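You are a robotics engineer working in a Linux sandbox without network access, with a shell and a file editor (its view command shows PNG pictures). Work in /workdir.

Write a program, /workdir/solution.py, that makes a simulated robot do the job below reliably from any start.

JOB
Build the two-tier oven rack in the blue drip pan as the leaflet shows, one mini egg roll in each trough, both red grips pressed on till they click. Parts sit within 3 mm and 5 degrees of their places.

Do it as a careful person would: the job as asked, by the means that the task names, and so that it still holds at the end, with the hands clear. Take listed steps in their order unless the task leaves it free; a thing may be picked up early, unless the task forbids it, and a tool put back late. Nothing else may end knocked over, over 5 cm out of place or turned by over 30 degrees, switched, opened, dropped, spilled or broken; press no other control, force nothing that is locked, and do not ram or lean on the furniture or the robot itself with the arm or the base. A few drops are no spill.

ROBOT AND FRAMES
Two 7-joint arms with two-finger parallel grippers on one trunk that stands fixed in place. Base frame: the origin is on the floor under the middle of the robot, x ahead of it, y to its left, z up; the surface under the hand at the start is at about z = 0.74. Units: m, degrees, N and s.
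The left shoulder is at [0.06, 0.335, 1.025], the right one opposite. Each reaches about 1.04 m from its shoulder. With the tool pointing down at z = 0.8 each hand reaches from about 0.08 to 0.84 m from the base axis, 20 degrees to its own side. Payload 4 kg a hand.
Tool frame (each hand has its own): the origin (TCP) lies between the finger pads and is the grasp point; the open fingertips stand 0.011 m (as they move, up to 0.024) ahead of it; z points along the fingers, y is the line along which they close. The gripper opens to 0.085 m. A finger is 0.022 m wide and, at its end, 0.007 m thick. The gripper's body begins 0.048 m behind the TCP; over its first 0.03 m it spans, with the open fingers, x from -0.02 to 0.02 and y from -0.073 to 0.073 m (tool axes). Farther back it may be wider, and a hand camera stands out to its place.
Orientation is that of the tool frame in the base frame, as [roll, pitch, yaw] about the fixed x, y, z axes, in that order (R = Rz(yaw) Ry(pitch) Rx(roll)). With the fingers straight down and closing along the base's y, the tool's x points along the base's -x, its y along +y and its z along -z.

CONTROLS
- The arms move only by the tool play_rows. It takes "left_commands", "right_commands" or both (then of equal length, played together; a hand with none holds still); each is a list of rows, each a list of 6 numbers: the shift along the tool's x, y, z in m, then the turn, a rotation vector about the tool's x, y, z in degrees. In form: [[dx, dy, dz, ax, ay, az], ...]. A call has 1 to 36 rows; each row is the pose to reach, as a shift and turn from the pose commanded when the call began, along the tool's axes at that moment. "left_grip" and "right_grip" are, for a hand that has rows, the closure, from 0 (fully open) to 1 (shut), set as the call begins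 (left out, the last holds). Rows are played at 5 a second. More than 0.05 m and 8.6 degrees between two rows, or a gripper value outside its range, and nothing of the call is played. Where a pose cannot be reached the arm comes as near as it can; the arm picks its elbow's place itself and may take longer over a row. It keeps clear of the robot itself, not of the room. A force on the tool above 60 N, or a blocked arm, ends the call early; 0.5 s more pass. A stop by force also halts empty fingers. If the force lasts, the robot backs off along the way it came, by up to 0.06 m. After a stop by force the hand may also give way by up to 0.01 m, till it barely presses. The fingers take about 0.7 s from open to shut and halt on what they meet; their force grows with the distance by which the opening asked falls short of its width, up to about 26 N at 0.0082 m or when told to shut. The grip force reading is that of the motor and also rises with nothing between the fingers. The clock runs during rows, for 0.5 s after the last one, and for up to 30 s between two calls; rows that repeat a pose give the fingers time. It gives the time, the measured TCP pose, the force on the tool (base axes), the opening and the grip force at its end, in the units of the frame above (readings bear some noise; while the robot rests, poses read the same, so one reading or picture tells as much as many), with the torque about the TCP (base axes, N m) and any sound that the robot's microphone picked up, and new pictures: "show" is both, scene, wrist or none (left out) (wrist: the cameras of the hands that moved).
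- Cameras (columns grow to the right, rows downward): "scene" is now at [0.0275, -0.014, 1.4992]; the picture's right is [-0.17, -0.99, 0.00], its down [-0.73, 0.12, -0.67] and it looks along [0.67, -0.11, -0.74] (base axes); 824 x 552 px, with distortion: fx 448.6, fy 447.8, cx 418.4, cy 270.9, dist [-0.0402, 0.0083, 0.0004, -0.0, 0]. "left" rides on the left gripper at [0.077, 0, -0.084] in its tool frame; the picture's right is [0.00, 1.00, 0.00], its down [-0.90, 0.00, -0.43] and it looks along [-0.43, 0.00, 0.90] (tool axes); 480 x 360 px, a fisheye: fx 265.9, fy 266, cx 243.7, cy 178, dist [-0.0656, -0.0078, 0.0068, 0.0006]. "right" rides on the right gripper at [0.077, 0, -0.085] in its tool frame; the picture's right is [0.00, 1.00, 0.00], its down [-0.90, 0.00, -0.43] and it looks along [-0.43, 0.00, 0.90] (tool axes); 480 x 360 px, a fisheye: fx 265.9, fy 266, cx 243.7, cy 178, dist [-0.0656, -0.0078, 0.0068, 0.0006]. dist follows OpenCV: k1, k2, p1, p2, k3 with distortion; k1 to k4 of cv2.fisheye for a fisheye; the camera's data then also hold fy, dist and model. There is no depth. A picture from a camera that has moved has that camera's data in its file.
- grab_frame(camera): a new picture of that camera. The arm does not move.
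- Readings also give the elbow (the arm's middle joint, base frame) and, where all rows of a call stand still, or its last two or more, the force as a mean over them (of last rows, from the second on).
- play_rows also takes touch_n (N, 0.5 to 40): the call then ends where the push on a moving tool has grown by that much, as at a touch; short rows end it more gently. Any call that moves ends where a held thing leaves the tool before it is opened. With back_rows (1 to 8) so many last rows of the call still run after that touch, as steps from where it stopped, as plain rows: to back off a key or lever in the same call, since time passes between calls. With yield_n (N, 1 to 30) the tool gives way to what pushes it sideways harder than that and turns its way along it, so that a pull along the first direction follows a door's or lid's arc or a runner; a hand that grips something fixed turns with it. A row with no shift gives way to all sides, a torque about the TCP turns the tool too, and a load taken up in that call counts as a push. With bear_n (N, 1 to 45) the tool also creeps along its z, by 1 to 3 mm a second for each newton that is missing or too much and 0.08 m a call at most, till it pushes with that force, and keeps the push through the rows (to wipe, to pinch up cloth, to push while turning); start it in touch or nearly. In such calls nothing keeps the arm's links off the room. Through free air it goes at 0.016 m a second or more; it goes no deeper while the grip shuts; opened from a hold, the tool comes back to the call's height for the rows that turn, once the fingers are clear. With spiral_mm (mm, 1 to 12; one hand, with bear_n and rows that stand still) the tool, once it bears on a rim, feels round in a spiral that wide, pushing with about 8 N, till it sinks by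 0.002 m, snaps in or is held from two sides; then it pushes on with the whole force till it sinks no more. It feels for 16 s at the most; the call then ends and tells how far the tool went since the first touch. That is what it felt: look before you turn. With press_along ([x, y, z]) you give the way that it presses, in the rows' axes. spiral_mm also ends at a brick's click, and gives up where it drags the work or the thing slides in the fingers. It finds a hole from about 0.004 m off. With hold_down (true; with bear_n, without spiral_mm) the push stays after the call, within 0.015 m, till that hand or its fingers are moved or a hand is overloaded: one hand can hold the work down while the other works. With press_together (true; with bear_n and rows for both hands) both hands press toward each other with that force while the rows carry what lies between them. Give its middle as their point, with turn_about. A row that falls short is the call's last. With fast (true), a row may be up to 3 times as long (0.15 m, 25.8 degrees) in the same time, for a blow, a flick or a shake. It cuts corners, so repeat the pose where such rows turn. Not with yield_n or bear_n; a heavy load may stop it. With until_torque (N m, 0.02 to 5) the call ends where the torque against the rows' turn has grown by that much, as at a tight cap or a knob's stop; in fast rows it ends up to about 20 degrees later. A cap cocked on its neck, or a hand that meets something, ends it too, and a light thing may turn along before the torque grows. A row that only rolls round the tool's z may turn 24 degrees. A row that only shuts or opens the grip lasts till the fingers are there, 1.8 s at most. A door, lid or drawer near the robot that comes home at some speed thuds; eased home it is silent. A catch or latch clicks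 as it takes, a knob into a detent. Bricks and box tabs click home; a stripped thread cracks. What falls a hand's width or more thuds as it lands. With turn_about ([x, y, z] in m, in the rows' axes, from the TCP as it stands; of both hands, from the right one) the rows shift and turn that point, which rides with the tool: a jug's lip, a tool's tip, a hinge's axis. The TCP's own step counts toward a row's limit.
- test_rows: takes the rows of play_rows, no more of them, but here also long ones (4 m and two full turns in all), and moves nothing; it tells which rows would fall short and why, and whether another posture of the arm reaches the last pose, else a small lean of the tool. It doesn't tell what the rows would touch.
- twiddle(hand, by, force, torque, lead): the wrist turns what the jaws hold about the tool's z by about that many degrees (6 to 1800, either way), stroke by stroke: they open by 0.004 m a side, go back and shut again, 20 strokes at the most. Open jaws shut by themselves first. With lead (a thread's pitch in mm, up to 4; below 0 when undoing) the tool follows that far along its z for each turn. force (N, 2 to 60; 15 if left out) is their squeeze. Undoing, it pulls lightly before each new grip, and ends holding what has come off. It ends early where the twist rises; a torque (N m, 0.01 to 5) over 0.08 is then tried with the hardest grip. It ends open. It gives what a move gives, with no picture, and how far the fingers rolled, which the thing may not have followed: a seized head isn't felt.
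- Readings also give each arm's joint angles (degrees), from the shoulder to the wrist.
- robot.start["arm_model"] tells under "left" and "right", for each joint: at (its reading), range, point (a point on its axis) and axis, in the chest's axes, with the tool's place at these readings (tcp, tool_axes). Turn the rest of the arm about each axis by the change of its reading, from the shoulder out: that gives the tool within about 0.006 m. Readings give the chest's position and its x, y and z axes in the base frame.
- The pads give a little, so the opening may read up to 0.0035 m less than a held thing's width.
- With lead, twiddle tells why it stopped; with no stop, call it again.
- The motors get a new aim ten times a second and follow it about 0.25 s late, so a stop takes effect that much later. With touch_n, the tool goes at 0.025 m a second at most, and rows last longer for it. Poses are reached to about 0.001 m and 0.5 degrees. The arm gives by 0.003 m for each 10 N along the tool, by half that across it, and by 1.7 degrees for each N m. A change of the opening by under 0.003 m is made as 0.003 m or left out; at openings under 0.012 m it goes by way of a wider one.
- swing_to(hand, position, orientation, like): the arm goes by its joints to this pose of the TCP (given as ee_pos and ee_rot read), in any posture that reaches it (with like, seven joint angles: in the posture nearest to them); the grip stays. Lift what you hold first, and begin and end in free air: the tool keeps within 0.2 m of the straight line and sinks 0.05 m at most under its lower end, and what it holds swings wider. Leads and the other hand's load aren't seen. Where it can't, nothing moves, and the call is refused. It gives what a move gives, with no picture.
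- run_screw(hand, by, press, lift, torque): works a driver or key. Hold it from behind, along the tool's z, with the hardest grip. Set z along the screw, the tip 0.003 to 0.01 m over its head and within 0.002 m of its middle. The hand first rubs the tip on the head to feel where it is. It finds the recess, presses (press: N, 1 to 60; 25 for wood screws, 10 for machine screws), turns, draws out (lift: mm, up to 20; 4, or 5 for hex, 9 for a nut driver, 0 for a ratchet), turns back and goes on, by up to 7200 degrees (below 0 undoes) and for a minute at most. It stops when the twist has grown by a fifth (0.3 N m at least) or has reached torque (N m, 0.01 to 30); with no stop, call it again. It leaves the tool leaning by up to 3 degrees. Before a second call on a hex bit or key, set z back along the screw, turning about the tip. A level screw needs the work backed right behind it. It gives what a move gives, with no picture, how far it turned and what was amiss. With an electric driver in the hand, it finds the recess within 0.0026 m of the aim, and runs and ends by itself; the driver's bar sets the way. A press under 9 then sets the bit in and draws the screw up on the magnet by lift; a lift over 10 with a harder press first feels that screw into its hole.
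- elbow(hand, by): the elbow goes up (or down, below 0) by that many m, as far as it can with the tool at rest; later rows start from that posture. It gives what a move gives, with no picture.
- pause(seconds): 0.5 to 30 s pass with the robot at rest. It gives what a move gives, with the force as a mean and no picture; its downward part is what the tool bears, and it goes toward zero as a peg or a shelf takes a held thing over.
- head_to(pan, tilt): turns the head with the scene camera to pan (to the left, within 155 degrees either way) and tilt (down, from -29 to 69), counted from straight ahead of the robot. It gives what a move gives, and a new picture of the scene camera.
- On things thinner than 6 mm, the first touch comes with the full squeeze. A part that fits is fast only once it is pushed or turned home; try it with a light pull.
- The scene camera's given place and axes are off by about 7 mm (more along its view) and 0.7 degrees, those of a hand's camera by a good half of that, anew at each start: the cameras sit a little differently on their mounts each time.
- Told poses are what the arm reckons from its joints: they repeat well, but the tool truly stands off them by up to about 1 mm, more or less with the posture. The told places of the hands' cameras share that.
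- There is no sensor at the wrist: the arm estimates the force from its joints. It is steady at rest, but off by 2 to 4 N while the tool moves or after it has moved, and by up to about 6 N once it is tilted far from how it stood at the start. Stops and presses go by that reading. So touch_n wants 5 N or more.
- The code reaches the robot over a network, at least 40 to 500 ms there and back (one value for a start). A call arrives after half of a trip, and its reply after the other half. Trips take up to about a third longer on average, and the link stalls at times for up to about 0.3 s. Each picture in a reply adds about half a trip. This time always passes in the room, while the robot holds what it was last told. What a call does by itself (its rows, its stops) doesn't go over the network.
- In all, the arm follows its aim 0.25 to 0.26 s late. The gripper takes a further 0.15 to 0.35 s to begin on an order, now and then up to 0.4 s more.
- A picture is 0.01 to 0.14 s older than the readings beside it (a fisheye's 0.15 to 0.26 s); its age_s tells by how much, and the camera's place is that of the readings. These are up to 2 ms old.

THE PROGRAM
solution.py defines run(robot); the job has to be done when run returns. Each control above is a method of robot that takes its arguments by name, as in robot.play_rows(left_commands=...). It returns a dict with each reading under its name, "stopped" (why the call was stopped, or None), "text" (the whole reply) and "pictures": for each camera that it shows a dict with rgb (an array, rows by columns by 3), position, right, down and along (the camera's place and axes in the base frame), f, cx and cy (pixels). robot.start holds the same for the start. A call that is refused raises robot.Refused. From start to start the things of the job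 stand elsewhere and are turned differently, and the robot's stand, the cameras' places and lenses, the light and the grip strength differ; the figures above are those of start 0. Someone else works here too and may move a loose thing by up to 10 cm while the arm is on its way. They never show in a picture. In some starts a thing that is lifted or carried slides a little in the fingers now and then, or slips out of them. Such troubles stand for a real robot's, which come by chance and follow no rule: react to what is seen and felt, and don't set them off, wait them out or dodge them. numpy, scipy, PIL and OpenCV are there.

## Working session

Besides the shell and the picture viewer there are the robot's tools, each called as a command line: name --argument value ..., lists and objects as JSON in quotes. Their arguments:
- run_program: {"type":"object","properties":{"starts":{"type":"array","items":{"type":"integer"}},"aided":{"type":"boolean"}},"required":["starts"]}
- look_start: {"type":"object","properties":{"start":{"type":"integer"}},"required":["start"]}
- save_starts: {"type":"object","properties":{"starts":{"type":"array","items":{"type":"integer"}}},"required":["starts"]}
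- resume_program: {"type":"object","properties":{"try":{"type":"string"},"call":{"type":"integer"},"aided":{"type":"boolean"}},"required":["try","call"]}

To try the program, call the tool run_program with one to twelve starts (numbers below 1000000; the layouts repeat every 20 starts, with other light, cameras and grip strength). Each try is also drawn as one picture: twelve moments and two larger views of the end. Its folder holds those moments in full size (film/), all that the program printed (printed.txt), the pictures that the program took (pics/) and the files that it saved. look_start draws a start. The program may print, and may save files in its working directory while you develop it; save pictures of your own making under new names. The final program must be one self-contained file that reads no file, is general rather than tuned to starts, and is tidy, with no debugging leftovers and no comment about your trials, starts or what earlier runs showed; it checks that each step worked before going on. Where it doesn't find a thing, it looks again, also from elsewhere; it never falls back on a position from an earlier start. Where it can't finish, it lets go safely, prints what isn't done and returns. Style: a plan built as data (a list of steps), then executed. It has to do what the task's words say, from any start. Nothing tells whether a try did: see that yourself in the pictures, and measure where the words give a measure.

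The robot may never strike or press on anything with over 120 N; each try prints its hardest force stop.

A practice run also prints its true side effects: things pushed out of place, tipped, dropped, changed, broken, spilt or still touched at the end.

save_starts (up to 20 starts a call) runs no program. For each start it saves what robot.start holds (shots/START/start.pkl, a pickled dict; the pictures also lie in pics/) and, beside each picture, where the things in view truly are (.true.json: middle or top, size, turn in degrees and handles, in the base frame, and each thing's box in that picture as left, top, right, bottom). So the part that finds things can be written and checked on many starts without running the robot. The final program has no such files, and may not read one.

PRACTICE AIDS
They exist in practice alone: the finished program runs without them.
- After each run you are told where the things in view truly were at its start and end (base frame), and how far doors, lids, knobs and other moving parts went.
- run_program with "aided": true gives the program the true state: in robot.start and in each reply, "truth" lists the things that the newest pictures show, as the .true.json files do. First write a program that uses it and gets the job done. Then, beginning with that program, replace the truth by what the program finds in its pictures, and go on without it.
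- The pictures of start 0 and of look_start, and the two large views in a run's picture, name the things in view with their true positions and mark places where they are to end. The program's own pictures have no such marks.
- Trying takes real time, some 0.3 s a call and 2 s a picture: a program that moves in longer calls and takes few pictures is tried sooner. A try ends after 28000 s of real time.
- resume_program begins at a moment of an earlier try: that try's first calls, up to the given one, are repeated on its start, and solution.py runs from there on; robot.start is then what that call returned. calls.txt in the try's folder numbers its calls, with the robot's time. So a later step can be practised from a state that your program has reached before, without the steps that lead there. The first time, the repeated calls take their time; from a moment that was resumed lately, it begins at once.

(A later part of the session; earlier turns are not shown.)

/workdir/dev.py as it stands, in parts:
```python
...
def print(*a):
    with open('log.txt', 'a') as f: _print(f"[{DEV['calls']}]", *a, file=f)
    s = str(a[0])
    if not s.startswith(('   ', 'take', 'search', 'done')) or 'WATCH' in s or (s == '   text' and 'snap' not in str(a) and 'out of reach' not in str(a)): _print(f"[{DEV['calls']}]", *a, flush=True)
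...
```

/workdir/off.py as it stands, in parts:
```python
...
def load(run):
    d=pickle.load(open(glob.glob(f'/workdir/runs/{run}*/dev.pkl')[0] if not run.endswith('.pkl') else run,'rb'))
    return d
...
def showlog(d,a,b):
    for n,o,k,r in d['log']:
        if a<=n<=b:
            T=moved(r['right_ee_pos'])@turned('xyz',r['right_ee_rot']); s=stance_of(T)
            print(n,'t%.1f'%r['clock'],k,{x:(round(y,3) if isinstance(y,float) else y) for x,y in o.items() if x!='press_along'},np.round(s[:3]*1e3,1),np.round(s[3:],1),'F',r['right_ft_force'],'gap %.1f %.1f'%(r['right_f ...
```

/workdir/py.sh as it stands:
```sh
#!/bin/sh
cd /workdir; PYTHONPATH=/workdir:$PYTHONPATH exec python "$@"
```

```bash
cd /workdir; cat > tmp/l1.py <<'E'
from off import *
for r,a,b in (('030*start7',88,126),('030*start9',0,12),('030*start11',168,200)):
    print(r); showlog(load(r),a,b)
d=load('030*start9')
for n,o,k,r in d['log'][:8]: print(n, r['right_joint angles'], r['right_elbow'])
E
./py.sh tmp/l1.py; head -20 runs/030_start9/log.txt; sed -n '/^\[9[0-9]\]/p;/^\[1[012][0-9]\]/p' runs/030_start7/log.txt | cut -c1-220
```

```text
030*start7
88 t223.8 8 {'touch_n': 6} [ 599.8 -141.   787. ] [   6.8  -10.1 -180.7] F [0.4, 0.6, 3.3] gap 25.3 0.2 
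89 t225.2 1 {'right_grip': 0.624} [ 599.9 -141.1  787.2] [   6.8  -10.2 -180.7] F [0.4, 0.6, 3.7] gap 32.0 0.0 
90 t226.6 3 {} [ 590.2 -147.7  841.2] [   6.8  -10.2 -180.8] F [0.7, 0.5, 0.7] gap 32.0 0.0 
91 t227.6 1 {'show': 'wrist'} [ 590.2 -147.5  840.8] [   6.8  -10.1 -180.8] F [0.7, 0.5, 0.7] gap 32.0 0.0 
92 t229.6 1 {'right_grip': 1.0} [ 590.2 -147.5  840.9] [   6.8  -10.2 -180.8] F [0.7, 0.5, 0.7] gap 0.0 21.8 
93 t233.7 13 {'right_grip': 0.702} [581.9 159.7 826.4] [  -9.   -19.3 -185.6] F [-0.3, 0.6, 0.5] gap 25.0 0.0 
94 t234.6 1 {'show': 'wrist'} [581.6 159.8 826. ] [  -9.   -19.2 -185.6] F [-0.3, 0.5, 0.3] gap 25.0 0.1 
95 t236.0 2 {} [599.  151.7 796.5] [  -8.9  -19.2 -185. ] F [0.2, -0.2, 1.7] gap 25.0 0.0 
96 t238.9 12 {'touch_n': 14} [598.7 152.  789.8] [  -8.9  -19.2 -185. ] F [-0.8, 0.0, 1.7] gap 25.3 0.3 stopped in row 11 (right hand): the forc
97 t240.3 1 {'right_grip': 0.624} [599.6 151.3 789.7] [  -9.   -19.2 -185.1] F [-0.7, -0.3, 3.8] gap 32.3 0.8 
98 t241.7 3 {} [581.7 158.8 840. ] [  -8.9  -19.2 -185.1] F [0.0, 0.7, 0.1] gap 32.0 0.1 
99 t243.5 1 {'right_grip': 1.0} [581.9 158.6 839.9] [  -8.9  -19.2 -185.1] F [-0.1, 0.7, 0.0] gap 0.0 21.8 
100 t246.1 6 {'right_grip': 0.702} [581.3 159.8 826.4] [  -8.8  -19.3 -184.6] F [-0.5, -0.2, 1.1] gap 25.0 0.1 
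101 t247.1 1 {'show': 'wrist'} [581.3 159.8 826.2] [  -8.8  -19.3 -184.6] F [-0.4, -0.3, 1.1] gap 25.0 0.0 
102 t250.8 13 {} [581.8 134.8 898.3] [   5.1   -8.7 -149.8] F [0.5, 0.6, 0.3] gap 25.0 0.1 
103 t251.8 1 {'show': 'wrist'} [581.7 134.8 898.1] [   5.1   -8.7 -149.9] F [0.5, 0.6, 0.3] gap 25.0 0.1 
104 t256.5 18 {} [619.2  98.  903.9] [ 19.2   5.1 -74.9] F [0.2, -0.8, 0.2] gap 25.0 0.0 
105 t257.5 1 {'show': 'wrist'} [619.2  98.  904.1] [ 19.2   5.1 -74.9] F [0.1, -0.9, 0.2] gap 25.0 0.1 
106 t261.4 14 {} [566.1  79.7 892.6] [  26.1  -14.9 -119.9] F [-0.5, -0.9, 0.8] gap 25.0 0.1 
107 t262.4 1 {'show': 'wrist'} [566.1  79.7 892.6] [  26.1  -14.9 -119.9] F [-0.5, -0.9, 0.8] gap 25.0 0.1 
108 t266.4 15 {} [582.2 142.6 910.3] [   2.8   -9.8 -164.8] F [-0.5, -1.7, 1.1] gap 25.0 0.0 
109 t267.4 1 {'show': 'wrist'} [582.3 142.6 910.5] [   2.9   -9.8 -164.8] F [-0.5, -1.7, 1.2] gap 25.0 0.2 
110 t270.6 11 {} [554.9 162.7 903.7] [  -5.3  -19.4 -194.9] F [0.4, -0.5, 1.1] gap 25.0 0.0 
111 t271.7 1 {'show': 'wrist'} [554.9 162.7 903.8] [  -5.3  -19.4 -194.9] F [0.3, -0.4, 1.1] gap 25.0 0.0 
112 t275.8 1 {'right_grip': 1.0} [554.9 162.7 903.8] [  -5.3  -19.4 -194.9] F [0.3, -0.5, 1.1] gap 0.0 23.1 
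113 t278.8 9 {'right_grip': 0.702} [581.8 143.7 825.2] [  -7.5  -19.8 -181. ] F [-0.7, -0.3, 2.2] gap 25.0 0.0 
114 t279.9 1 {'show': 'wrist'} [582.  143.7 826. ] [  -7.5  -19.8 -181.1] F [-0.7, -0.3, 2.4] gap 25.0 0.0 
115 t281.2 2 {} [600.2 136.8 796.4] [  -7.6  -19.8 -181.1] F [0.8, 0.2, 0.8] gap 25.0 0.1 
116 t284.7 13 {'touch_n': 14} [600.5 137.  774.9] [  -7.4  -19.9 -181. ] F [1.5, -0.7, 3.8] gap 25.3 0.8 
117 t286.9 7 {} [600.  136.8 810.2] [  -7.5  -19.8 -181.1] F [-0.9, 0.3, -1.4] gap 25.3 0.9 
118 t290.3 13 {} [ 597.7 -181.   847.4] [  -6.7  -20.1 -178.6] F [-0.2, 0.1, 0.0] gap 25.3 1.1 
119 t291.3 1 {'show': 'wrist'} [ 597.7 -181.   847.2] [  -6.7  -20.1 -178.6] F [-0.3, 0.1, 0.0] gap 25.3 0.7 
120 t293.2 4 {} [ 597.2 -181.3  813.7] [  -6.7  -20.1 -178.6] F [-0.4, -0.8, 1.9] gap 25.3 1.2 
121 t295.6 8 {'touch_n': 6} [ 597.4 -181.   788.5] [  -6.7  -20.1 -178.6] F [0.8, -0.6, 3.1] gap 25.3 0.3 
122 t297.0 1 {'right_grip': 0.624} [ 597.5 -181.   788.8] [  -6.7  -20.1 -178.6] F [0.8, -0.6, 3.5] gap 32.0 0.0 
123 t298.4 3 {} [ 579.  -174.3  839.5] [  -6.7  -20.1 -178.6] F [0.3, 0.0, 1.6] gap 32.0 0.1 
124 t299.4 1 {'show': 'wrist'} [ 579.  -174.4  839. ] [  -6.7  -20.1 -178.6] F [0.3, 0.0, 1.5] gap 32.0 0.0 
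125 t301.3 1 {'right_grip': 1.0} [ 579.  -174.4  839.1] [  -6.7  -20.1 -178.6] F [0.3, 0.1, 1.5] gap 0.0 21.3 
126 t304.2 8 {'right_grip': 0.702} [ 604.7 -172.8  839.8] [  -7.     0.2 -180.5] F [-0.9, 0.1, 0.5] gap 25.0 0.0 
030*start9
1 t4.1 11 {} [ 431.7 -331.1 1061.7] [ 0.1 -0.1 -0.1] F [-0.4, 0.5, -0.3] gap 85.3 0.0 
2 t8.3 20 {} [ 467.   -10.3 1061.7] [  7.4  -0.2 -65.8] F [0.2, -0.6, -0.8] gap 85.3 0.1 
3 t9.4 5 {} [ 467.2   -9.3 1061.2] [  7.4  -0.2 -66.2] F [1.0, -0.5, 0.4] gap 85.3 0.0 
4 t10.5 5 {} [ 468.4   -8.7 1061.3] [  7.4  -0.2 -66.2] F [1.0, 0.7, 0.5] gap 85.3 0.1 
5 t11.6 5 {} [ 468.5   -7.8 1061.1] [  7.9  -0.5 -66.7] F [0.4, 1.3, 0.5] gap 85.3 0.1 
6 t12.7 1 {} [ 468.6   -7.8 1061. ] [  7.9  -0.5 -66.7] F [0.3, 0.9, 1.3] gap 85.3 0.1 
7 t14.3 10 {} [ 469.3   -7.  1061.2] [  7.8  -0.6 -67.2] F [0.2, 1.0, 0.8] gap 85.3 0.1 
8 t15.4 5 {} [ 470.5   -6.3 1061.2] [  7.8  -0.6 -67.2] F [0.6, 0.9, 0.1] gap 85.3 0.0 
9 t16.5 5 {} [ 470.6   -5.6 1060.2] [  8.4  -0.3 -67.7] F [-0.5, 0.4, -0.5] gap 85.3 0.1 
10 t17.6 5 {} [ 471.2   -4.7 1060.1] [  8.4  -0.4 -68.2] F [-1.6, 0.3, 0.1] gap 85.3 0.1 
11 t18.7 1 {} [ 471.2   -4.7 1060.2] [  8.5  -0.5 -68.2] F [-1.5, -0.1, 0.1] gap 85.3 0.1 
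12 t20.4 10 {} [ 472.1   -3.5 1060.3] [  8.4  -0.4 -68.2] F [-0.8, 0.0, 1.0] gap 85.3 0.1 
030*start11
168 t356.6 1 {'show': 'wrist'} [ 547.6 -182.8  866.1] [   0.1    0.1 -248.3] F [-0.9, -0.2, 1.3] gap 21.5 0.2 
169 t362.6 26 {'right_grip': 0.225} [ 658.9 -351.1  867.7] [ -0.   -0.1 -92.2] F [-2.1, 0.6, 1.3] gap 66.0 0.1 
170 t363.4 1 {'show': 'wrist'} [ 658.9 -351.1  867.9] [ -0.   -0.1 -92.2] F [-2.1, 0.6, 1.2] gap 66.0 0.1 
171 t364.7 3 {} [ 658.7 -352.   807.9] [ -0.   -0.1 -92.2] F [-0.8, -0.2, 1.8] gap 66.0 0.2 
172 t367.1 10 {'touch_n': 8} [ 660.  -352.8  782.4] [  0.2  -0.4 -92.2] F [-1.3, 0.3, 3.6] gap 66.0 0.5 stopped in row 9 (right hand): the force
173 t367.8 1 {'right_grip': 0.225} [ 658.9 -352.9  782.7] [  0.2  -0.5 -92.2] F [-1.3, 0.7, 4.1] gap 66.0 0.6 
174 t369.2 4 {} [ 656.7 -352.3  882.4] [  0.1  -0.3 -92.2] F [-1.5, 0.2, 1.0] gap 66.0 0.1 
175 t370.2 2 {} [ 658.5 -353.5  881.8] [  0.1  -0.2 -92.2] F [-1.6, 0.1, 0.8] gap 66.0 0.1 
176 t372.0 6 {'right_grip': 0.225} [ 658.6 -351.9  867.2] [ -0.3   0.3 -92.2] F [-0.6, -0.3, 1.1] gap 66.0 0.0 
177 t372.8 1 {'show': 'wrist'} [ 658.6 -352.1  867.5] [ -0.3   0.3 -92.2] F [-0.6, -0.2, 1.2] gap 66.0 0.0 
178 t375.8 11 {} [ 671.7 -376.   879.2] [  8.6   5.2 -59.9] F [-1.5, 0.9, 1.7] gap 66.0 0.1 
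179 t376.5 1 {'show': 'wrist'} [ 671.7 -376.   879.5] [  8.6   5.2 -59.9] F [-1.6, 1.0, 1.6] gap 66.0 0.0 
180 t378.9 8 {} [ 665.8 -365.5  968.6] [  8.6   5.2 -59.9] F [-1.0, -0.2, 1.4] gap 66.0 0.1 
181 t379.7 1 {'show': 'wrist'} [ 665.8 -365.5  968.4] [  8.6   5.2 -59.9] F [-1.1, -0.1, 1.5] gap 66.0 0.1 
182 t383.8 17 {} [ 612.6 -432.1  949.8] [  26.   -14.7 -119.8] F [-0.7, -0.2, 2.2] gap 66.0 0.0 
183 t384.6 1 {'show': 'wrist'} [ 612.7 -432.2  950.1] [  26.   -14.8 -119.9] F [-0.7, -0.3, 2.1] gap 66.0 0.0 
184 t388.8 17 {} [ 683.8 -352.6  967.6] [  -0.     0.  -179.8] F [-1.0, -0.4, 0.4] gap 66.0 0.1 
185 t389.5 1 {'show': 'wrist'} [ 683.8 -352.6  967.8] [  -0.     0.  -179.7] F [-1.2, -0.3, 0.3] gap 66.0 0.1 
186 t393.3 15 {} [ 651.  -339.6  968.7] [  -8.6   -4.9 -240. ] F [-1.0, -0.2, -0.6] gap 66.0 0.0 
187 t394.0 1 {'show': 'wrist'} [ 651.  -339.6  968.4] [  -8.6   -4.9 -240. ] F [-0.9, -0.3, -0.4] gap 66.0 0.0 
188 t402.1 29 {'right_grip': 0.225} [ 645.2 -440.9  867.1] [ -0.1   0.2 -91.9] F [-0.9, -0.7, 1.2] gap 66.0 0.1 
189 t402.9 1 {'show': 'wrist'} [ 645.2 -440.8  867.3] [ -0.1   0.1 -91.9] F [-0.9, -0.8, 1.1] gap 66.0 0.2 
190 t404.2 3 {} [ 644.1 -440.9  807.4] [ -0.1   0.2 -91.9] F [-0.5, 0.1, 0.9] gap 66.0 0.1 
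191 t406.8 10 {'touch_n': 8} [ 644.7 -441.4  767.5] [ -0.1   0.2 -91.9] F [-1.4, 0.1, 1.0] gap 66.0 0.2 
192 t408.8 1 {'right_grip': 1.0} [ 644.7 -441.5  767.9] [ -0.2   0.1 -91.9] F [-3.6, 0.7, 3.6] gap 54.1 33.7 
193 t410.7 7 {} [ 644.6 -441.4  802.5] [ -0.1   0.1 -91.9] F [-0.9, -0.9, -0.5] gap 54.1 33.8 
194 t412.5 16 {} [ 641.5 -398.1  883.5] [ -0.2   0.  -92.7] F [-0.6, 0.1, 1.9] gap 0.0 5.2 stopped in row 6 (right hand): the held 
195 t413.2 1 {'show': 'wrist'} [ 641.5 -398.1  883.5] [ -0.2   0.1 -92.7] F [-0.7, -0.2, 1.8] gap 0.0 24.3 
196 t416.6 13 {} [ 648.9 -410.2  969.5] [  8.7   5.  -60.1] F [-0.5, 0.5, 1.7] gap 0.0 24.1 
197 t417.4 1 {'show': 'wrist'} [ 648.8 -410.2  969.5] [  8.7   5.  -60.1] F [-0.5, 0.5, 1.8] gap 0.0 24.0 
198 t421.5 17 {} [ 594.8 -477.9  950.8] [  26.   -14.8 -120. ] F [0.1, 1.6, 3.0] gap 0.0 24.4 
199 t422.3 1 {'show': 'wrist'} [ 594.9 -477.8  951. ] [  25.9  -14.9 -120. ] F [0.1, 1.6, 3.0] gap 0.0 23.8 
200 t426.7 18 {} [ 666.8 -397.6  968.6] [  -0.     0.2 -180. ] F [-1.3, -0.2, 0.6] gap 0.0 24.4 
1 [120.0, -35.9, 83.0, 95.5, 35.5, 89.5, 141.0] [0.19, -0.533, 1.3701]
2 [175.3, -48.6, 91.5, 72.7, 47.4, 93.2, 42.8] [0.3709, -0.3439, 1.308]
3 [175.4, -49.2, 90.5, 72.7, 48.3, 93.7, 41.7] [0.3741, -0.3429, 1.304]
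4 [175.6, -49.3, 90.7, 72.4, 48.4, 93.8, 41.8] [0.375, -0.3421, 1.3041]
5 [175.2, -49.2, 90.5, 72.9, 48.4, 93.0, 41.2] [0.3739, -0.3439, 1.305]
6 [175.2, -49.2, 90.5, 72.9, 48.4, 93.0, 41.2] [0.3739, -0.3439, 1.305]
7 [175.4, -49.1, 90.7, 72.8, 48.4, 93.0, 40.8] [0.3739, -0.3429, 1.305]
8 [175.6, -49.3, 90.8, 72.5, 48.5, 93.1, 40.9] [0.375, -0.3422, 1.304]
[2]    text ['right hand out of reach, approached as far as the arm can: row 13 (row 13: joint 1 at its end (1 is at the shoulder); short by 0.025 m and 5.0 degrees)']
[3]    text ['right hand out of reach, approached as far as the arm can: row 1 (row 1: joint 1 at its end (1 is at the shoulder); short by 0.033 m and 6.0 degrees)']
[4]    text ['right hand out of reach, approached as far as the arm can: row 1 (row 1: joint 1 at its end (1 is at the shoulder); short by 0.033 m and 6.0 degrees)']
[5]    text ['right hand out of reach, approached as far as the arm can: row 1 (row 1: joint 1 at its end (1 is at the shoulder); short by 0.032 m and 6.0 degrees)']
[5] find the parts: the arm did not get there
[7]    text ['right hand out of reach, approached as far as the arm can: row 3 (row 3: joint 1 at its end (1 is at the shoulder); short by 0.029 m and 5.0 degrees)']
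[8]    text ['right hand out of reach, approached as far as the arm can: row 1 (row 1: joint 1 at its end (1 is at the shoulder); short by 0.032 m and 5.0 degrees)']
[9]    text ['right hand out of reach, approached as far as the arm can: row 1 (row 1: joint 1 at its end (1 is at the shoulder); short by 0.032 m and 5.0 degrees)']
[10]    text ['right hand out of reach, approached as far as the arm can: row 1 (row 1: joint 1 at its end (1 is at the shoulder); short by 0.032 m and 5.0 degrees)']
[10] find the parts: the arm did not get there
[12]    text ['right hand out of reach, approached as far as the arm can: row 3 (row 3: joint 1 at its end (1 is at the shoulder); short by 0.028 m and 5.0 degrees)']
[13]    text ['right hand out of reach, approached as far as the arm can: row 1 (row 1: joint 1 at its end (1 is at the shoulder); short by 0.031 m and 5.0 degrees)']
[14]    text ['right hand out of reach, approached as far as the arm can: row 1 (row 1: joint 1 at its end (1 is at the shoulder); short by 0.031 m and 5.0 degrees)']
[15]    text ['right hand out of reach, approached as far as the arm can: row 1 (row 1: joint 1 at its end (1 is at the shoulder); short by 0.031 m and 5.0 degrees)']
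[15] find the parts: the arm did not get there
[17]    text ['right hand out of reach, approached as far as the arm can: row 3 (row 3: joint 1 at its end (1 is at the shoulder); short by 0.036 m and 6.0 degrees)']
[18]    text ['right hand out of reach, approached as far as the arm can: row 1 (row 1: joint 1 at its end (1 is at the shoulder); short by 0.031 m and 5.0 degrees)']
[19]    text ['right hand out of reach, approached as far as the arm can: row 1 (row 1: joint 1 at its end (1 is at the shoulder); short by 0.03 m and 5.0 degrees)']
[20]    text ['right hand out of reach, approached as far as the arm can: row 1 (row 1: joint 1 at its end (1 is at the shoulder); short by 0.03 m and 5.0 degrees)']
[20] find the parts: the arm did not get there
[91]    fit lower rack  0.90/1 moved 0.2 0.2 (0.7 -1.2 0.0|-0.2 t0)
[91]    fit egg roll  1.00/1 moved 0.8 0.5 (0.2 -0.4 0.0|-0.5 t18)
[91] done: egg roll into the lower trough at 22 mm
[91] take egg roll cost 3.2 [   0.6     0.15    0.77   -8.99  -19.14 -185.4 ] -> [   0.6    -0.18    0.79   -6.79  -20.02 -178.97]
[94]    fit egg roll  0.98/1 moved 0.6 0.5 (1.4 -0.4 -0.0|0.9 t0)
[98] egg roll into the lower trough at 66 mm: the fingers did not close on the egg roll
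[98] take egg roll cost 3.1 [   0.6     0.15    0.77   -8.8   -19.22 -184.86] -> [   0.6    -0.18    0.79   -6.79  -20.02 -178.97]
[101]    WATCH mini egg roll [0.606, 0.135, 0.756] -3.0 45
[101]    fit egg roll  0.29/1 moved 8.5 1.7 (1.0 5.3 1.0|-1.4 t45)
[103]    fit egg roll  0.09/0 moved 2.3 1.3 (1.1 12.0 1.0|-1.7 t45)
[103] egg roll into the lower trough at 66 mm: the egg roll is not where it was
[111] search egg roll 5 missing 0
[111] take egg roll cost 7.0 [   0.6     0.14    0.77   -7.49  -19.77 -181.  ] -> [   0.6    -0.18    0.79   -6.79  -20.02 -178.97]
[114]    fit egg roll  0.90/1 moved 0.4 0.0 (0.4 -0.6 1.0|0.7 t45)
[117]    took gap 25.3 F 0.9 [49.0, 63.2, -0.5, 48.5, 23.0, 62.7, -59.9]
[119]    load egg roll (-0.2 -0.2 0.3|0.1 t65) gap 25.3 F 0.7
[119]    fit egg roll held 0.98/1 moved 1.0 1.6 (0.7 0.0 0.0|0.4 t65)
[119]    fit lower rack  0.89/1 moved 0.4 0.1 (0.4 -1.5 0.0|-0.1 t0)
[124]    fit lower rack  0.93/1 moved 0.7 0.0 (0.6 -0.9 0.0|-0.1 t0)
[124]    fit egg roll  0.83/1 moved 3.1 0.1 (0.4 -0.2 1.0|-0.2 t59)
[124] egg roll into the lower trough at 66 mm: the egg roll sits 2.6 mm off its place, or askew
[124] take egg roll cost 3.5 [   0.6    -0.18    0.79   -7.      0.03 -180.23] -> [   0.6    -0.18    0.79   -7.      0.01 -180.09]
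[127]    fit egg roll  0.92/1 moved 1.0 0.3 (0.6 -1.2 1.0|0.1 t59)
```

```bash
cd /workdir; cat exp_roll.py; cat tmp/w8.py; ls -t tmp/*.py | head -30; python - <<'E'
import pickle,glob
for i in range(20):
    try:
        s=pickle.load(open(f'shots/{i}/start.pkl','rb')); print(i,s['right_joint angles'],s['right_ee_pos'],s['left_joint angles'],s['left_ee_pos'])
    except Exception as e: print(i,e)
print([(j['range']) for j in s['arm_model']['right']['joints']] if 'joints' in s['arm_model']['right'] else s['arm_model']['right'])
E
```

```text
def _run(robot):
    b = Builder(robot); arm = b.arm; b.prepare()
    rng = np.random.default_rng(int(robot.start['right_ee_pos'][0] * 1e4)); rec = []
    def truth(v, p): return min([u for u in v.truth if u['name'] == 'mini egg roll'], key=lambda u: norm(np.array(u['centre']) - p))
    for k, part in enumerate(b.loose(ROLL)):
        def at(d, tilt, lean):
            yaw = np.degrees(np.arctan2(part.pose[1, 0], part.pose[0, 0]))
            return backed(tool_at([*part.place, yaw - 180, 0, 0]) @ turned('x', tilt) @ tool_at([0, 0, 0, 0, 0, 0]).T @ turned('y', lean) @ DOWN, fingertip(.026) - d * MM)
        l0 = next(l for l in (0, 10, 20, 30, 40, 45) if max(strain(at(8, 0, l)), strain(at(-55, 0, l))) < .8 or l == 45)
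        for rep in range(6):
            c = dict(asked=[24.9, 24.3][rep % 2], pre=rng.choice([-15, -11, -7, 7, 11, 15]), speed=l0); left = False
            tl = c['pre']; depth = 8 if tl == 0 else 6.5; depth -= l0 / 10
            b.travel(at(-47, tl, l0), .02); v = b.look(); t = truth(v, part.place)
            if not b.seen(part, v, lying(.008, 5)) or any(0 < norm(o.place - part.place) < .04 for o in b.loose(ROLL)): break
            try:
                arm.glide(raised(at(depth, tl, l0), .02), stride=.012, right_grip=closure(c['asked'] * MM)); g0 = arm.gap * 1e3; f0 = arm.reading['right_ft_force'][2]
                T = at(depth, tl, l0)
                arm.glide(T, stride=2 * MM); c.update(gap=arm.gap * 1e3, F=arm.squeeze, fz=round(arm.reading['right_ft_force'][2] - f0, 1), g0=g0)
                b.held, b.in_hand = part, inv(T) @ part.pose; home = part.pose
                arm.glide(raised(T, .04), stride=.012); arm.glide(moved([-.06, 0, .04]) @ T, raised(T, .04))
                u = truth(b.look(), np.array(t['centre']) + [0, 0, .04]); c.update(sag=(np.array(u['centre']) - t['centre'] - [0, 0, .04]) * 1e3, t2=u['tilt'], g2=arm.gap * 1e3, F2=arm.squeeze)
                arm.glide(raised(T, .001), stride=.01); part.pose = home
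            except Trouble as e: left = True; c.update(gap=arm.gap * 1e3, F=arm.squeeze)
            b.held = None
            c.update(k=k, rep=rep, left=left, spin=t['tilt']); rec.append(c)
            arm.open_to(.034); arm.glide(at(-47, tl, l0))
    pickle.dump(rec, open('rec.pkl', 'wb')); print(len(rec))
from off import *
for s in (0,2,4,5):
    d=load(f'027_start{s}'); L=d['log']
    for i,(n,o,k,r) in enumerate(L):
        if o.get('touch_n')==8 and 23<r['right_finger_gap']*1e3<27.5 and L[i-1][3]['right_finger_gap']>.023:
            j=max(j for j in range(i) if 'right_grip' in L[j][1]); a=(1-L[j][1]['right_grip'])*85.2
            vi=max(v for v in d['views'] if v<n); T=moved(r['right_ee_pos'])@turned('xyz',r['right_ee_rot']); r0=L[i-1][3]
            tip=carried(T,np.array([0,0,fingertip(.025)])); t=min([u for u in d['views'][vi]['truth'] if u['name']=='mini egg roll'],key=lambda u:norm(u['centre']-tip))
            ax=turned('z',t['yaw'])[:3,:3]; e=ax.T@(tip-t['centre'])*1e3; zt=ax.T@T[:3,2]
            print(s,n,'STOP' if r['stopped'] else '    ','asked %.2f g %.1f>%.1f'%(a,r0['right_finger_gap']*1e3,r['right_finger_gap']*1e3),'tip',e.round(1),'lean %.0f tilt %.0f spin %.1f'%(np.degrees(np.arcsin(zt[0])),np.degrees(np.arcsin(zt[1])),t['tilt']),'dF',(np.array(r['right_ft_force'])-r0['right_ft_force']).round(1),'Fg',r['right_gripper_force'])
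tmp/l1.py
tmp/e1.py
tmp/ed6.py
tmp/x8.py
tmp/ed5.py
tmp/x7.py
tmp/x6.py
tmp/x5.py
tmp/x4.py
tmp/ed4.py
tmp/x3.py
tmp/x2.py
tmp/x1.py
tmp/w9.py
tmp/w8.py
tmp/ed3.py
tmp/w7.py
tmp/ed2.py
tmp/w6.py
tmp/w5.py
tmp/w4.py
tmp/w3.py
tmp/ed1.py
tmp/w2.py
tmp/w1.py
tmp/v1.py
tmp/u8.py
tmp/u2.py
tmp/u7.py
tmp/u6.py
0 [-39.7, 37.4, -82.3, 89.5, 37.2, 85.7, 136.0] [0.4684, -0.277, 1.0337] [-2.8, 28.2, -35.2, 77.3, 16.1, 79.4, 147.8] [0.514, 0.1762, 1.0322]
1 [27.5, 26.0, 52.5, 94.7, -21.7, 70.1, -150.2] [0.4904, -0.3895, 0.9819] [-1.7, 22.1, -43.6, 81.7, 15.1, 82.1, 138.1] [0.4418, 0.1288, 1.0656]
2 [-31.9, 31.5, -57.7, 91.5, 27.6, 72.5, 149.6] [0.4943, -0.2933, 0.9848] [22.3, 35.6, -16.3, 51.5, 9.4, 93.8, 145.0] [0.5407, 0.0569, 1.0814]
3 [-51.5, 33.6, -89.5, 88.6, 33.6, 90.9, 142.7] [0.4394, -0.3198, 1.0778] [21.2, 37.4, -21.5, 52.8, 12.9, 91.7, 141.8] [0.5414, 0.0444, 1.0618]
4 [-16.8, 15.9, -49.9, 88.6, 12.3, 81.1, 146.2] [0.4188, -0.1902, 1.0745] [-5.6, 32.9, -41.6, 82.6, 22.2, 73.0, 142.0] [0.5166, 0.1687, 0.9811]
5 [-19.4, 31.2, -55.1, 85.4, 25.8, 76.9, 142.5] [0.4979, -0.2166, 1.0096] [-19.3, 30.6, -46.2, 80.9, 22.1, 77.8, 152.5] [0.5259, 0.2584, 1.016]
6 [-8.5, 30.1, 32.2, 81.6, -16.3, 72.8, -138.0] [0.4985, -0.5638, 0.9832] [5.5, 28.6, 44.7, 84.1, -20.3, 75.6, -139.2] [0.4995, 0.5114, 1.0024]
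7 [-11.0, 30.5, -47.4, 79.8, 22.6, 79.2, 143.5] [0.5105, -0.1887, 1.0245] [-8.1, 31.5, -43.6, 82.2, 21.9, 74.9, 143.0] [0.5123, 0.1797, 0.9967]
8 [-27.8, 41.3, -61.1, 79.1, 35.8, 80.2, 147.2] [0.5549, -0.2916, 0.9848] [4.2, 18.0, -30.7, 83.0, 9.2, 81.5, 144.8] [0.4375, 0.1426, 1.0713]
9 [120.0, -35.8, 82.9, 95.6, 35.6, 89.5, 141.0] [0.4317, -0.331, 1.0617] [21.3, 22.8, -18.0, 72.1, 6.9, 86.2, 141.4] [0.4533, 0.0772, 1.0837]
10 [25.3, 22.1, 51.5, 93.5, -18.1, 73.1, -150.5] [0.476, -0.4083, 1.0101] [38.2, 19.0, -7.5, 87.3, 2.5, 73.8, 133.8] [0.3757, 0.0281, 1.0264]
11 [-16.1, 31.5, -49.0, 89.0, 24.6, 70.9, 143.2] [0.5, -0.2131, 0.9765] [-3.5, 17.9, -39.8, 83.0, 11.4, 83.2, 143.8] [0.4329, 0.155, 1.0807]
12 [-15.3, 29.3, -50.7, 80.3, 22.6, 80.8, 144.7] [0.5032, -0.2056, 1.0372] [-8.8, 32.9, -44.9, 84.0, 23.6, 72.8, 141.5] [0.5128, 0.1792, 0.9807]
13 [-37.9, 34.8, -82.5, 81.8, 34.5, 92.4, 138.7] [0.4716, -0.2712, 1.082] [15.8, 21.9, -22.7, 78.7, 8.4, 81.0, 141.6] [0.4498, 0.0954, 1.0586]
14 [-23.8, 31.6, -63.7, 80.2, 28.1, 85.1, 141.4] [0.4953, -0.2244, 1.0535] [-6.7, 27.6, -37.7, 80.7, 16.9, 77.3, 148.5] [0.508, 0.1929, 1.0231]
15 [-33.4, 37.6, -77.3, 87.7, 36.7, 84.1, 134.9] [0.4819, -0.2516, 1.0244] [-2.1, 33.0, -40.8, 76.7, 21.4, 78.0, 141.5] [0.5226, 0.1491, 1.0068]
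16 [-1.2, 32.3, 39.2, 74.6, -20.1, 79.9, -140.5] [0.5311, -0.5331, 1.0118] [20.2, 24.0, -19.7, 77.8, 8.0, 79.6, 140.2] [0.4541, 0.0743, 1.0448]
17 [-49.3, 37.1, -90.0, 91.8, 37.2, 88.5, 138.2] [0.4449, -0.3129, 1.0505] [-15.2, 36.1, -62.6, 75.3, 31.4, 86.7, 135.7] [0.5127, 0.1793, 1.0435]
18 [16.1, 29.9, 55.8, 76.1, -24.4, 86.3, -142.5] [0.5213, -0.4641, 1.0546] [19.8, 24.3, -21.6, 75.2, 8.8, 82.1, 139.2] [0.4545, 0.069, 1.0574]
19 [-37.3, 36.1, -79.8, 87.3, 35.4, 86.3, 137.1] [0.4727, -0.2677, 1.0418] [3.7, 34.1, -34.2, 76.5, 19.0, 75.1, 141.8] [0.5282, 0.1282, 0.9876]
{'at': [-37.31, 36.15, -79.81, 87.26, 35.41, 86.27, 137.09], 'range': [[-175.0, 175.0], [-126.0, 126.0], [-175.0, 175.0], [2.0, 145.0], [-175.0, 175.0], [-117.0, 117.0], [-175.0, 175.0]], 'point': [[0.06, -0.33, -0.1284], [0.0567, -0.3343, 0.0], [0.1516, -0.4146, 0.1699], [0.2469, -0.4858, 0.3435], [0.3961, -0.3404, 0.3335], [0.4735, -0.2684, 0.3265], [0.473, -0.268, 0.1591]], 'axis': [[0.0, 0.0, 1.0], [0.6061, 0.7954, 0.0], [-0.4692, 0.3575, -0.8075], [-0.5249, 0.6224, 0.5806], [-0.7317, -0.6784, 0.0657], [-0.6797, 0.7335, 0.0029], [0.0024, -0.0017, 1.0]], 'slides': [False, False, False, False, False, False, False], 'tcp': [0.4726, -0.2678, 0.017], 'tool_axes': [[-1.0, 0.0015, 0.0024], [0.0015, 1.0, 0.0017], [-0.0024, 0.0017, -1.0]]}
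```

```bash
cd /workdir; ls runs/*/rec.pkl; for f in tmp/w1.py tmp/w2.py tmp/w3.py tmp/w4.py tmp/w5.py; do echo "## $f"; head -c 700 $f; done; ls runs/018*  | head -20
```

```text
runs/022_start1/rec.pkl
runs/022_start3/rec.pkl
runs/023_start0/rec.pkl
runs/023_start1/rec.pkl
runs/024_start0/rec.pkl
runs/024_start1/rec.pkl
runs/024_start3/rec.pkl
## tmp/w1.py
from off import *
ims=[]
for s in (0,3,7):
    st=pickle.load(open(f'shots/{s}/start.pkl','rb')); p=st['pictures']['scene']
    R=np.array([p['right'],p['down'],p['along']]); K=np.array([[p['f'],0,p['cx']],[0,p['fy'],p['cy']],[0,0,1]])
    for side in('left','right'):
        T=moved(st[side+'_ee_pos'])@turned('xyz',st[side+'_ee_rot']); sc=4
        im=cv2.resize(p['rgb'][...,::-1],None,fx=sc,fy=sc,interpolation=cv2.INTER_CUBIC)
        def pr(P): return cv2.projectPoints((carried(T,P)-p['position'])@R.T,np.zeros(3),np.zeros(3),K,np.array(p['dist']))[0][:,0]
        for P,c in((box((55,100),(-22,22),(-72,-115)),(0,255,0)),(PALM,(255,0,0)),(box((0,80),(-46,46),(-140,-175)),(0,0,255)),(np.arra## tmp/w2.py
from off import *
st=pickle.load(open('shots/0/start.pkl','rb'))
print([j['range'] for j in st['arm_model']['right']['joints']] if 'joints' in st['arm_model']['right'] else st['arm_model']['right'])
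def model(tool):
    arm = tool[:3, 3] - HAND * tool[:3, 2] - SHOULDER; span=norm(arm); arm=arm/span
    along = np.clip((span ** 2 + FOREARM ** 2 - UPPER_ARM ** 2) / (2 * span * FOREARM),-1,1)
    side=np.cross(Z,arm); side/=norm(side)
    fore=along*arm-np.sqrt(1-along**2)*np.cross(arm,side); axis=np.cross(fore,tool[:3,2])
    j5=np.degrees(np.arctan2(axis@np.cross(fore,side),axis@side)); j6=np.degrees(np.arccos(fore@tool[:3,2]))
    j7=np.degrees(np.arctan2(-axis@tool[:3,0],-axis@tool[:3,1]))
## tmp/w3.py
from off import *
rng=np.random.default_rng(0)
for _ in range(3):
    s=np.r_[.5,-.2,.8,rng.uniform(-40,40,2),rng.uniform(-300,0)]; print(s,stance_of(tool_at(s))-s)
for p,h,l in(((.46,-.5,.765),-146,45),((.46,-.5,.765),-146,-45),((.55,-.35,.765),-90,45),((.55,-.35,.765),-90,-45),((.55,-.35,.765),-270,45),((.55,-.35,.765),-270,-45),((.63,.29,.77),-130,43),((.63,.29,.77),-180,43),((.63,.29,.77),-180,-43)):
    print(p,h,l,strain(moved(p)@turned('ZY',(h,l))@DOWN))
## tmp/w4.py
from off import *
def model(tool):
    arm = tool[:3, 3] - HAND * tool[:3, 2] - SHOULDER; span=norm(arm); arm=arm/span
    along = np.clip((span ** 2 + FOREARM ** 2 - UPPER_ARM ** 2) / (2 * span * FOREARM),-1,1)
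    side=np.cross(Z,arm); side/=norm(side)
    fore=along*arm-np.sqrt(1-along**2)*np.cross(arm,side); axis=np.cross(fore,tool[:3,2])
    return np.array([np.degrees(np.arctan2(axis@np.cross(fore,side),axis@side)),np.degrees(np.arccos(fore@tool[:3,2])),span*1e3])
for r in('021_start0','021_start2','021_start3','021_start4','016_start1'):
    d=load(r); L=d['log']; k=0
    for i,(n,o,_,x) in enumerate(L):
        if i and (x['right_joint angles'][5]<8)!=(L[i-1][3]['right_joint angles']## tmp/w5.py
from off import *
IN=np.array([.004,.0005,.003,.3,5,.5]); ims=[]; A=[]
for run in('025_start0','025_start1','025_start4','025_start5','024_start0','021_start3','021_start2','021_start0','016_start1'):
    d=load(run)
    for i,r in d['views'].items():
        h=[p for p in r['parts'] if p[3] and p[0]=='egg roll']
        if not h: continue
        v=view(d,i); pose=v.tool@r['in_hand']; e0=true_of(ROLL,pose,v.truth)
        m=match([v],ROLL,pose,IN,pivot=v.tool@moved(.016*Z)); e=true_of(ROLL,m.pose,v.truth)
        inside=v.cover(ROLL.solid,pose,1)&~v.blind; sh=v.shade(ROLL)[...,0][inside]
        A.append([int(run[:3]),m.share,norm(e0[0]) if e0 else 99,norm(e[0]) if e else 99,np.percentile(sruns/018_start1:
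calls.txt
film
film.png
pics
printed.txt
solution.py

runs/018_start3:
calls.txt
film
film.png
pics
printed.txt
solution.py
```

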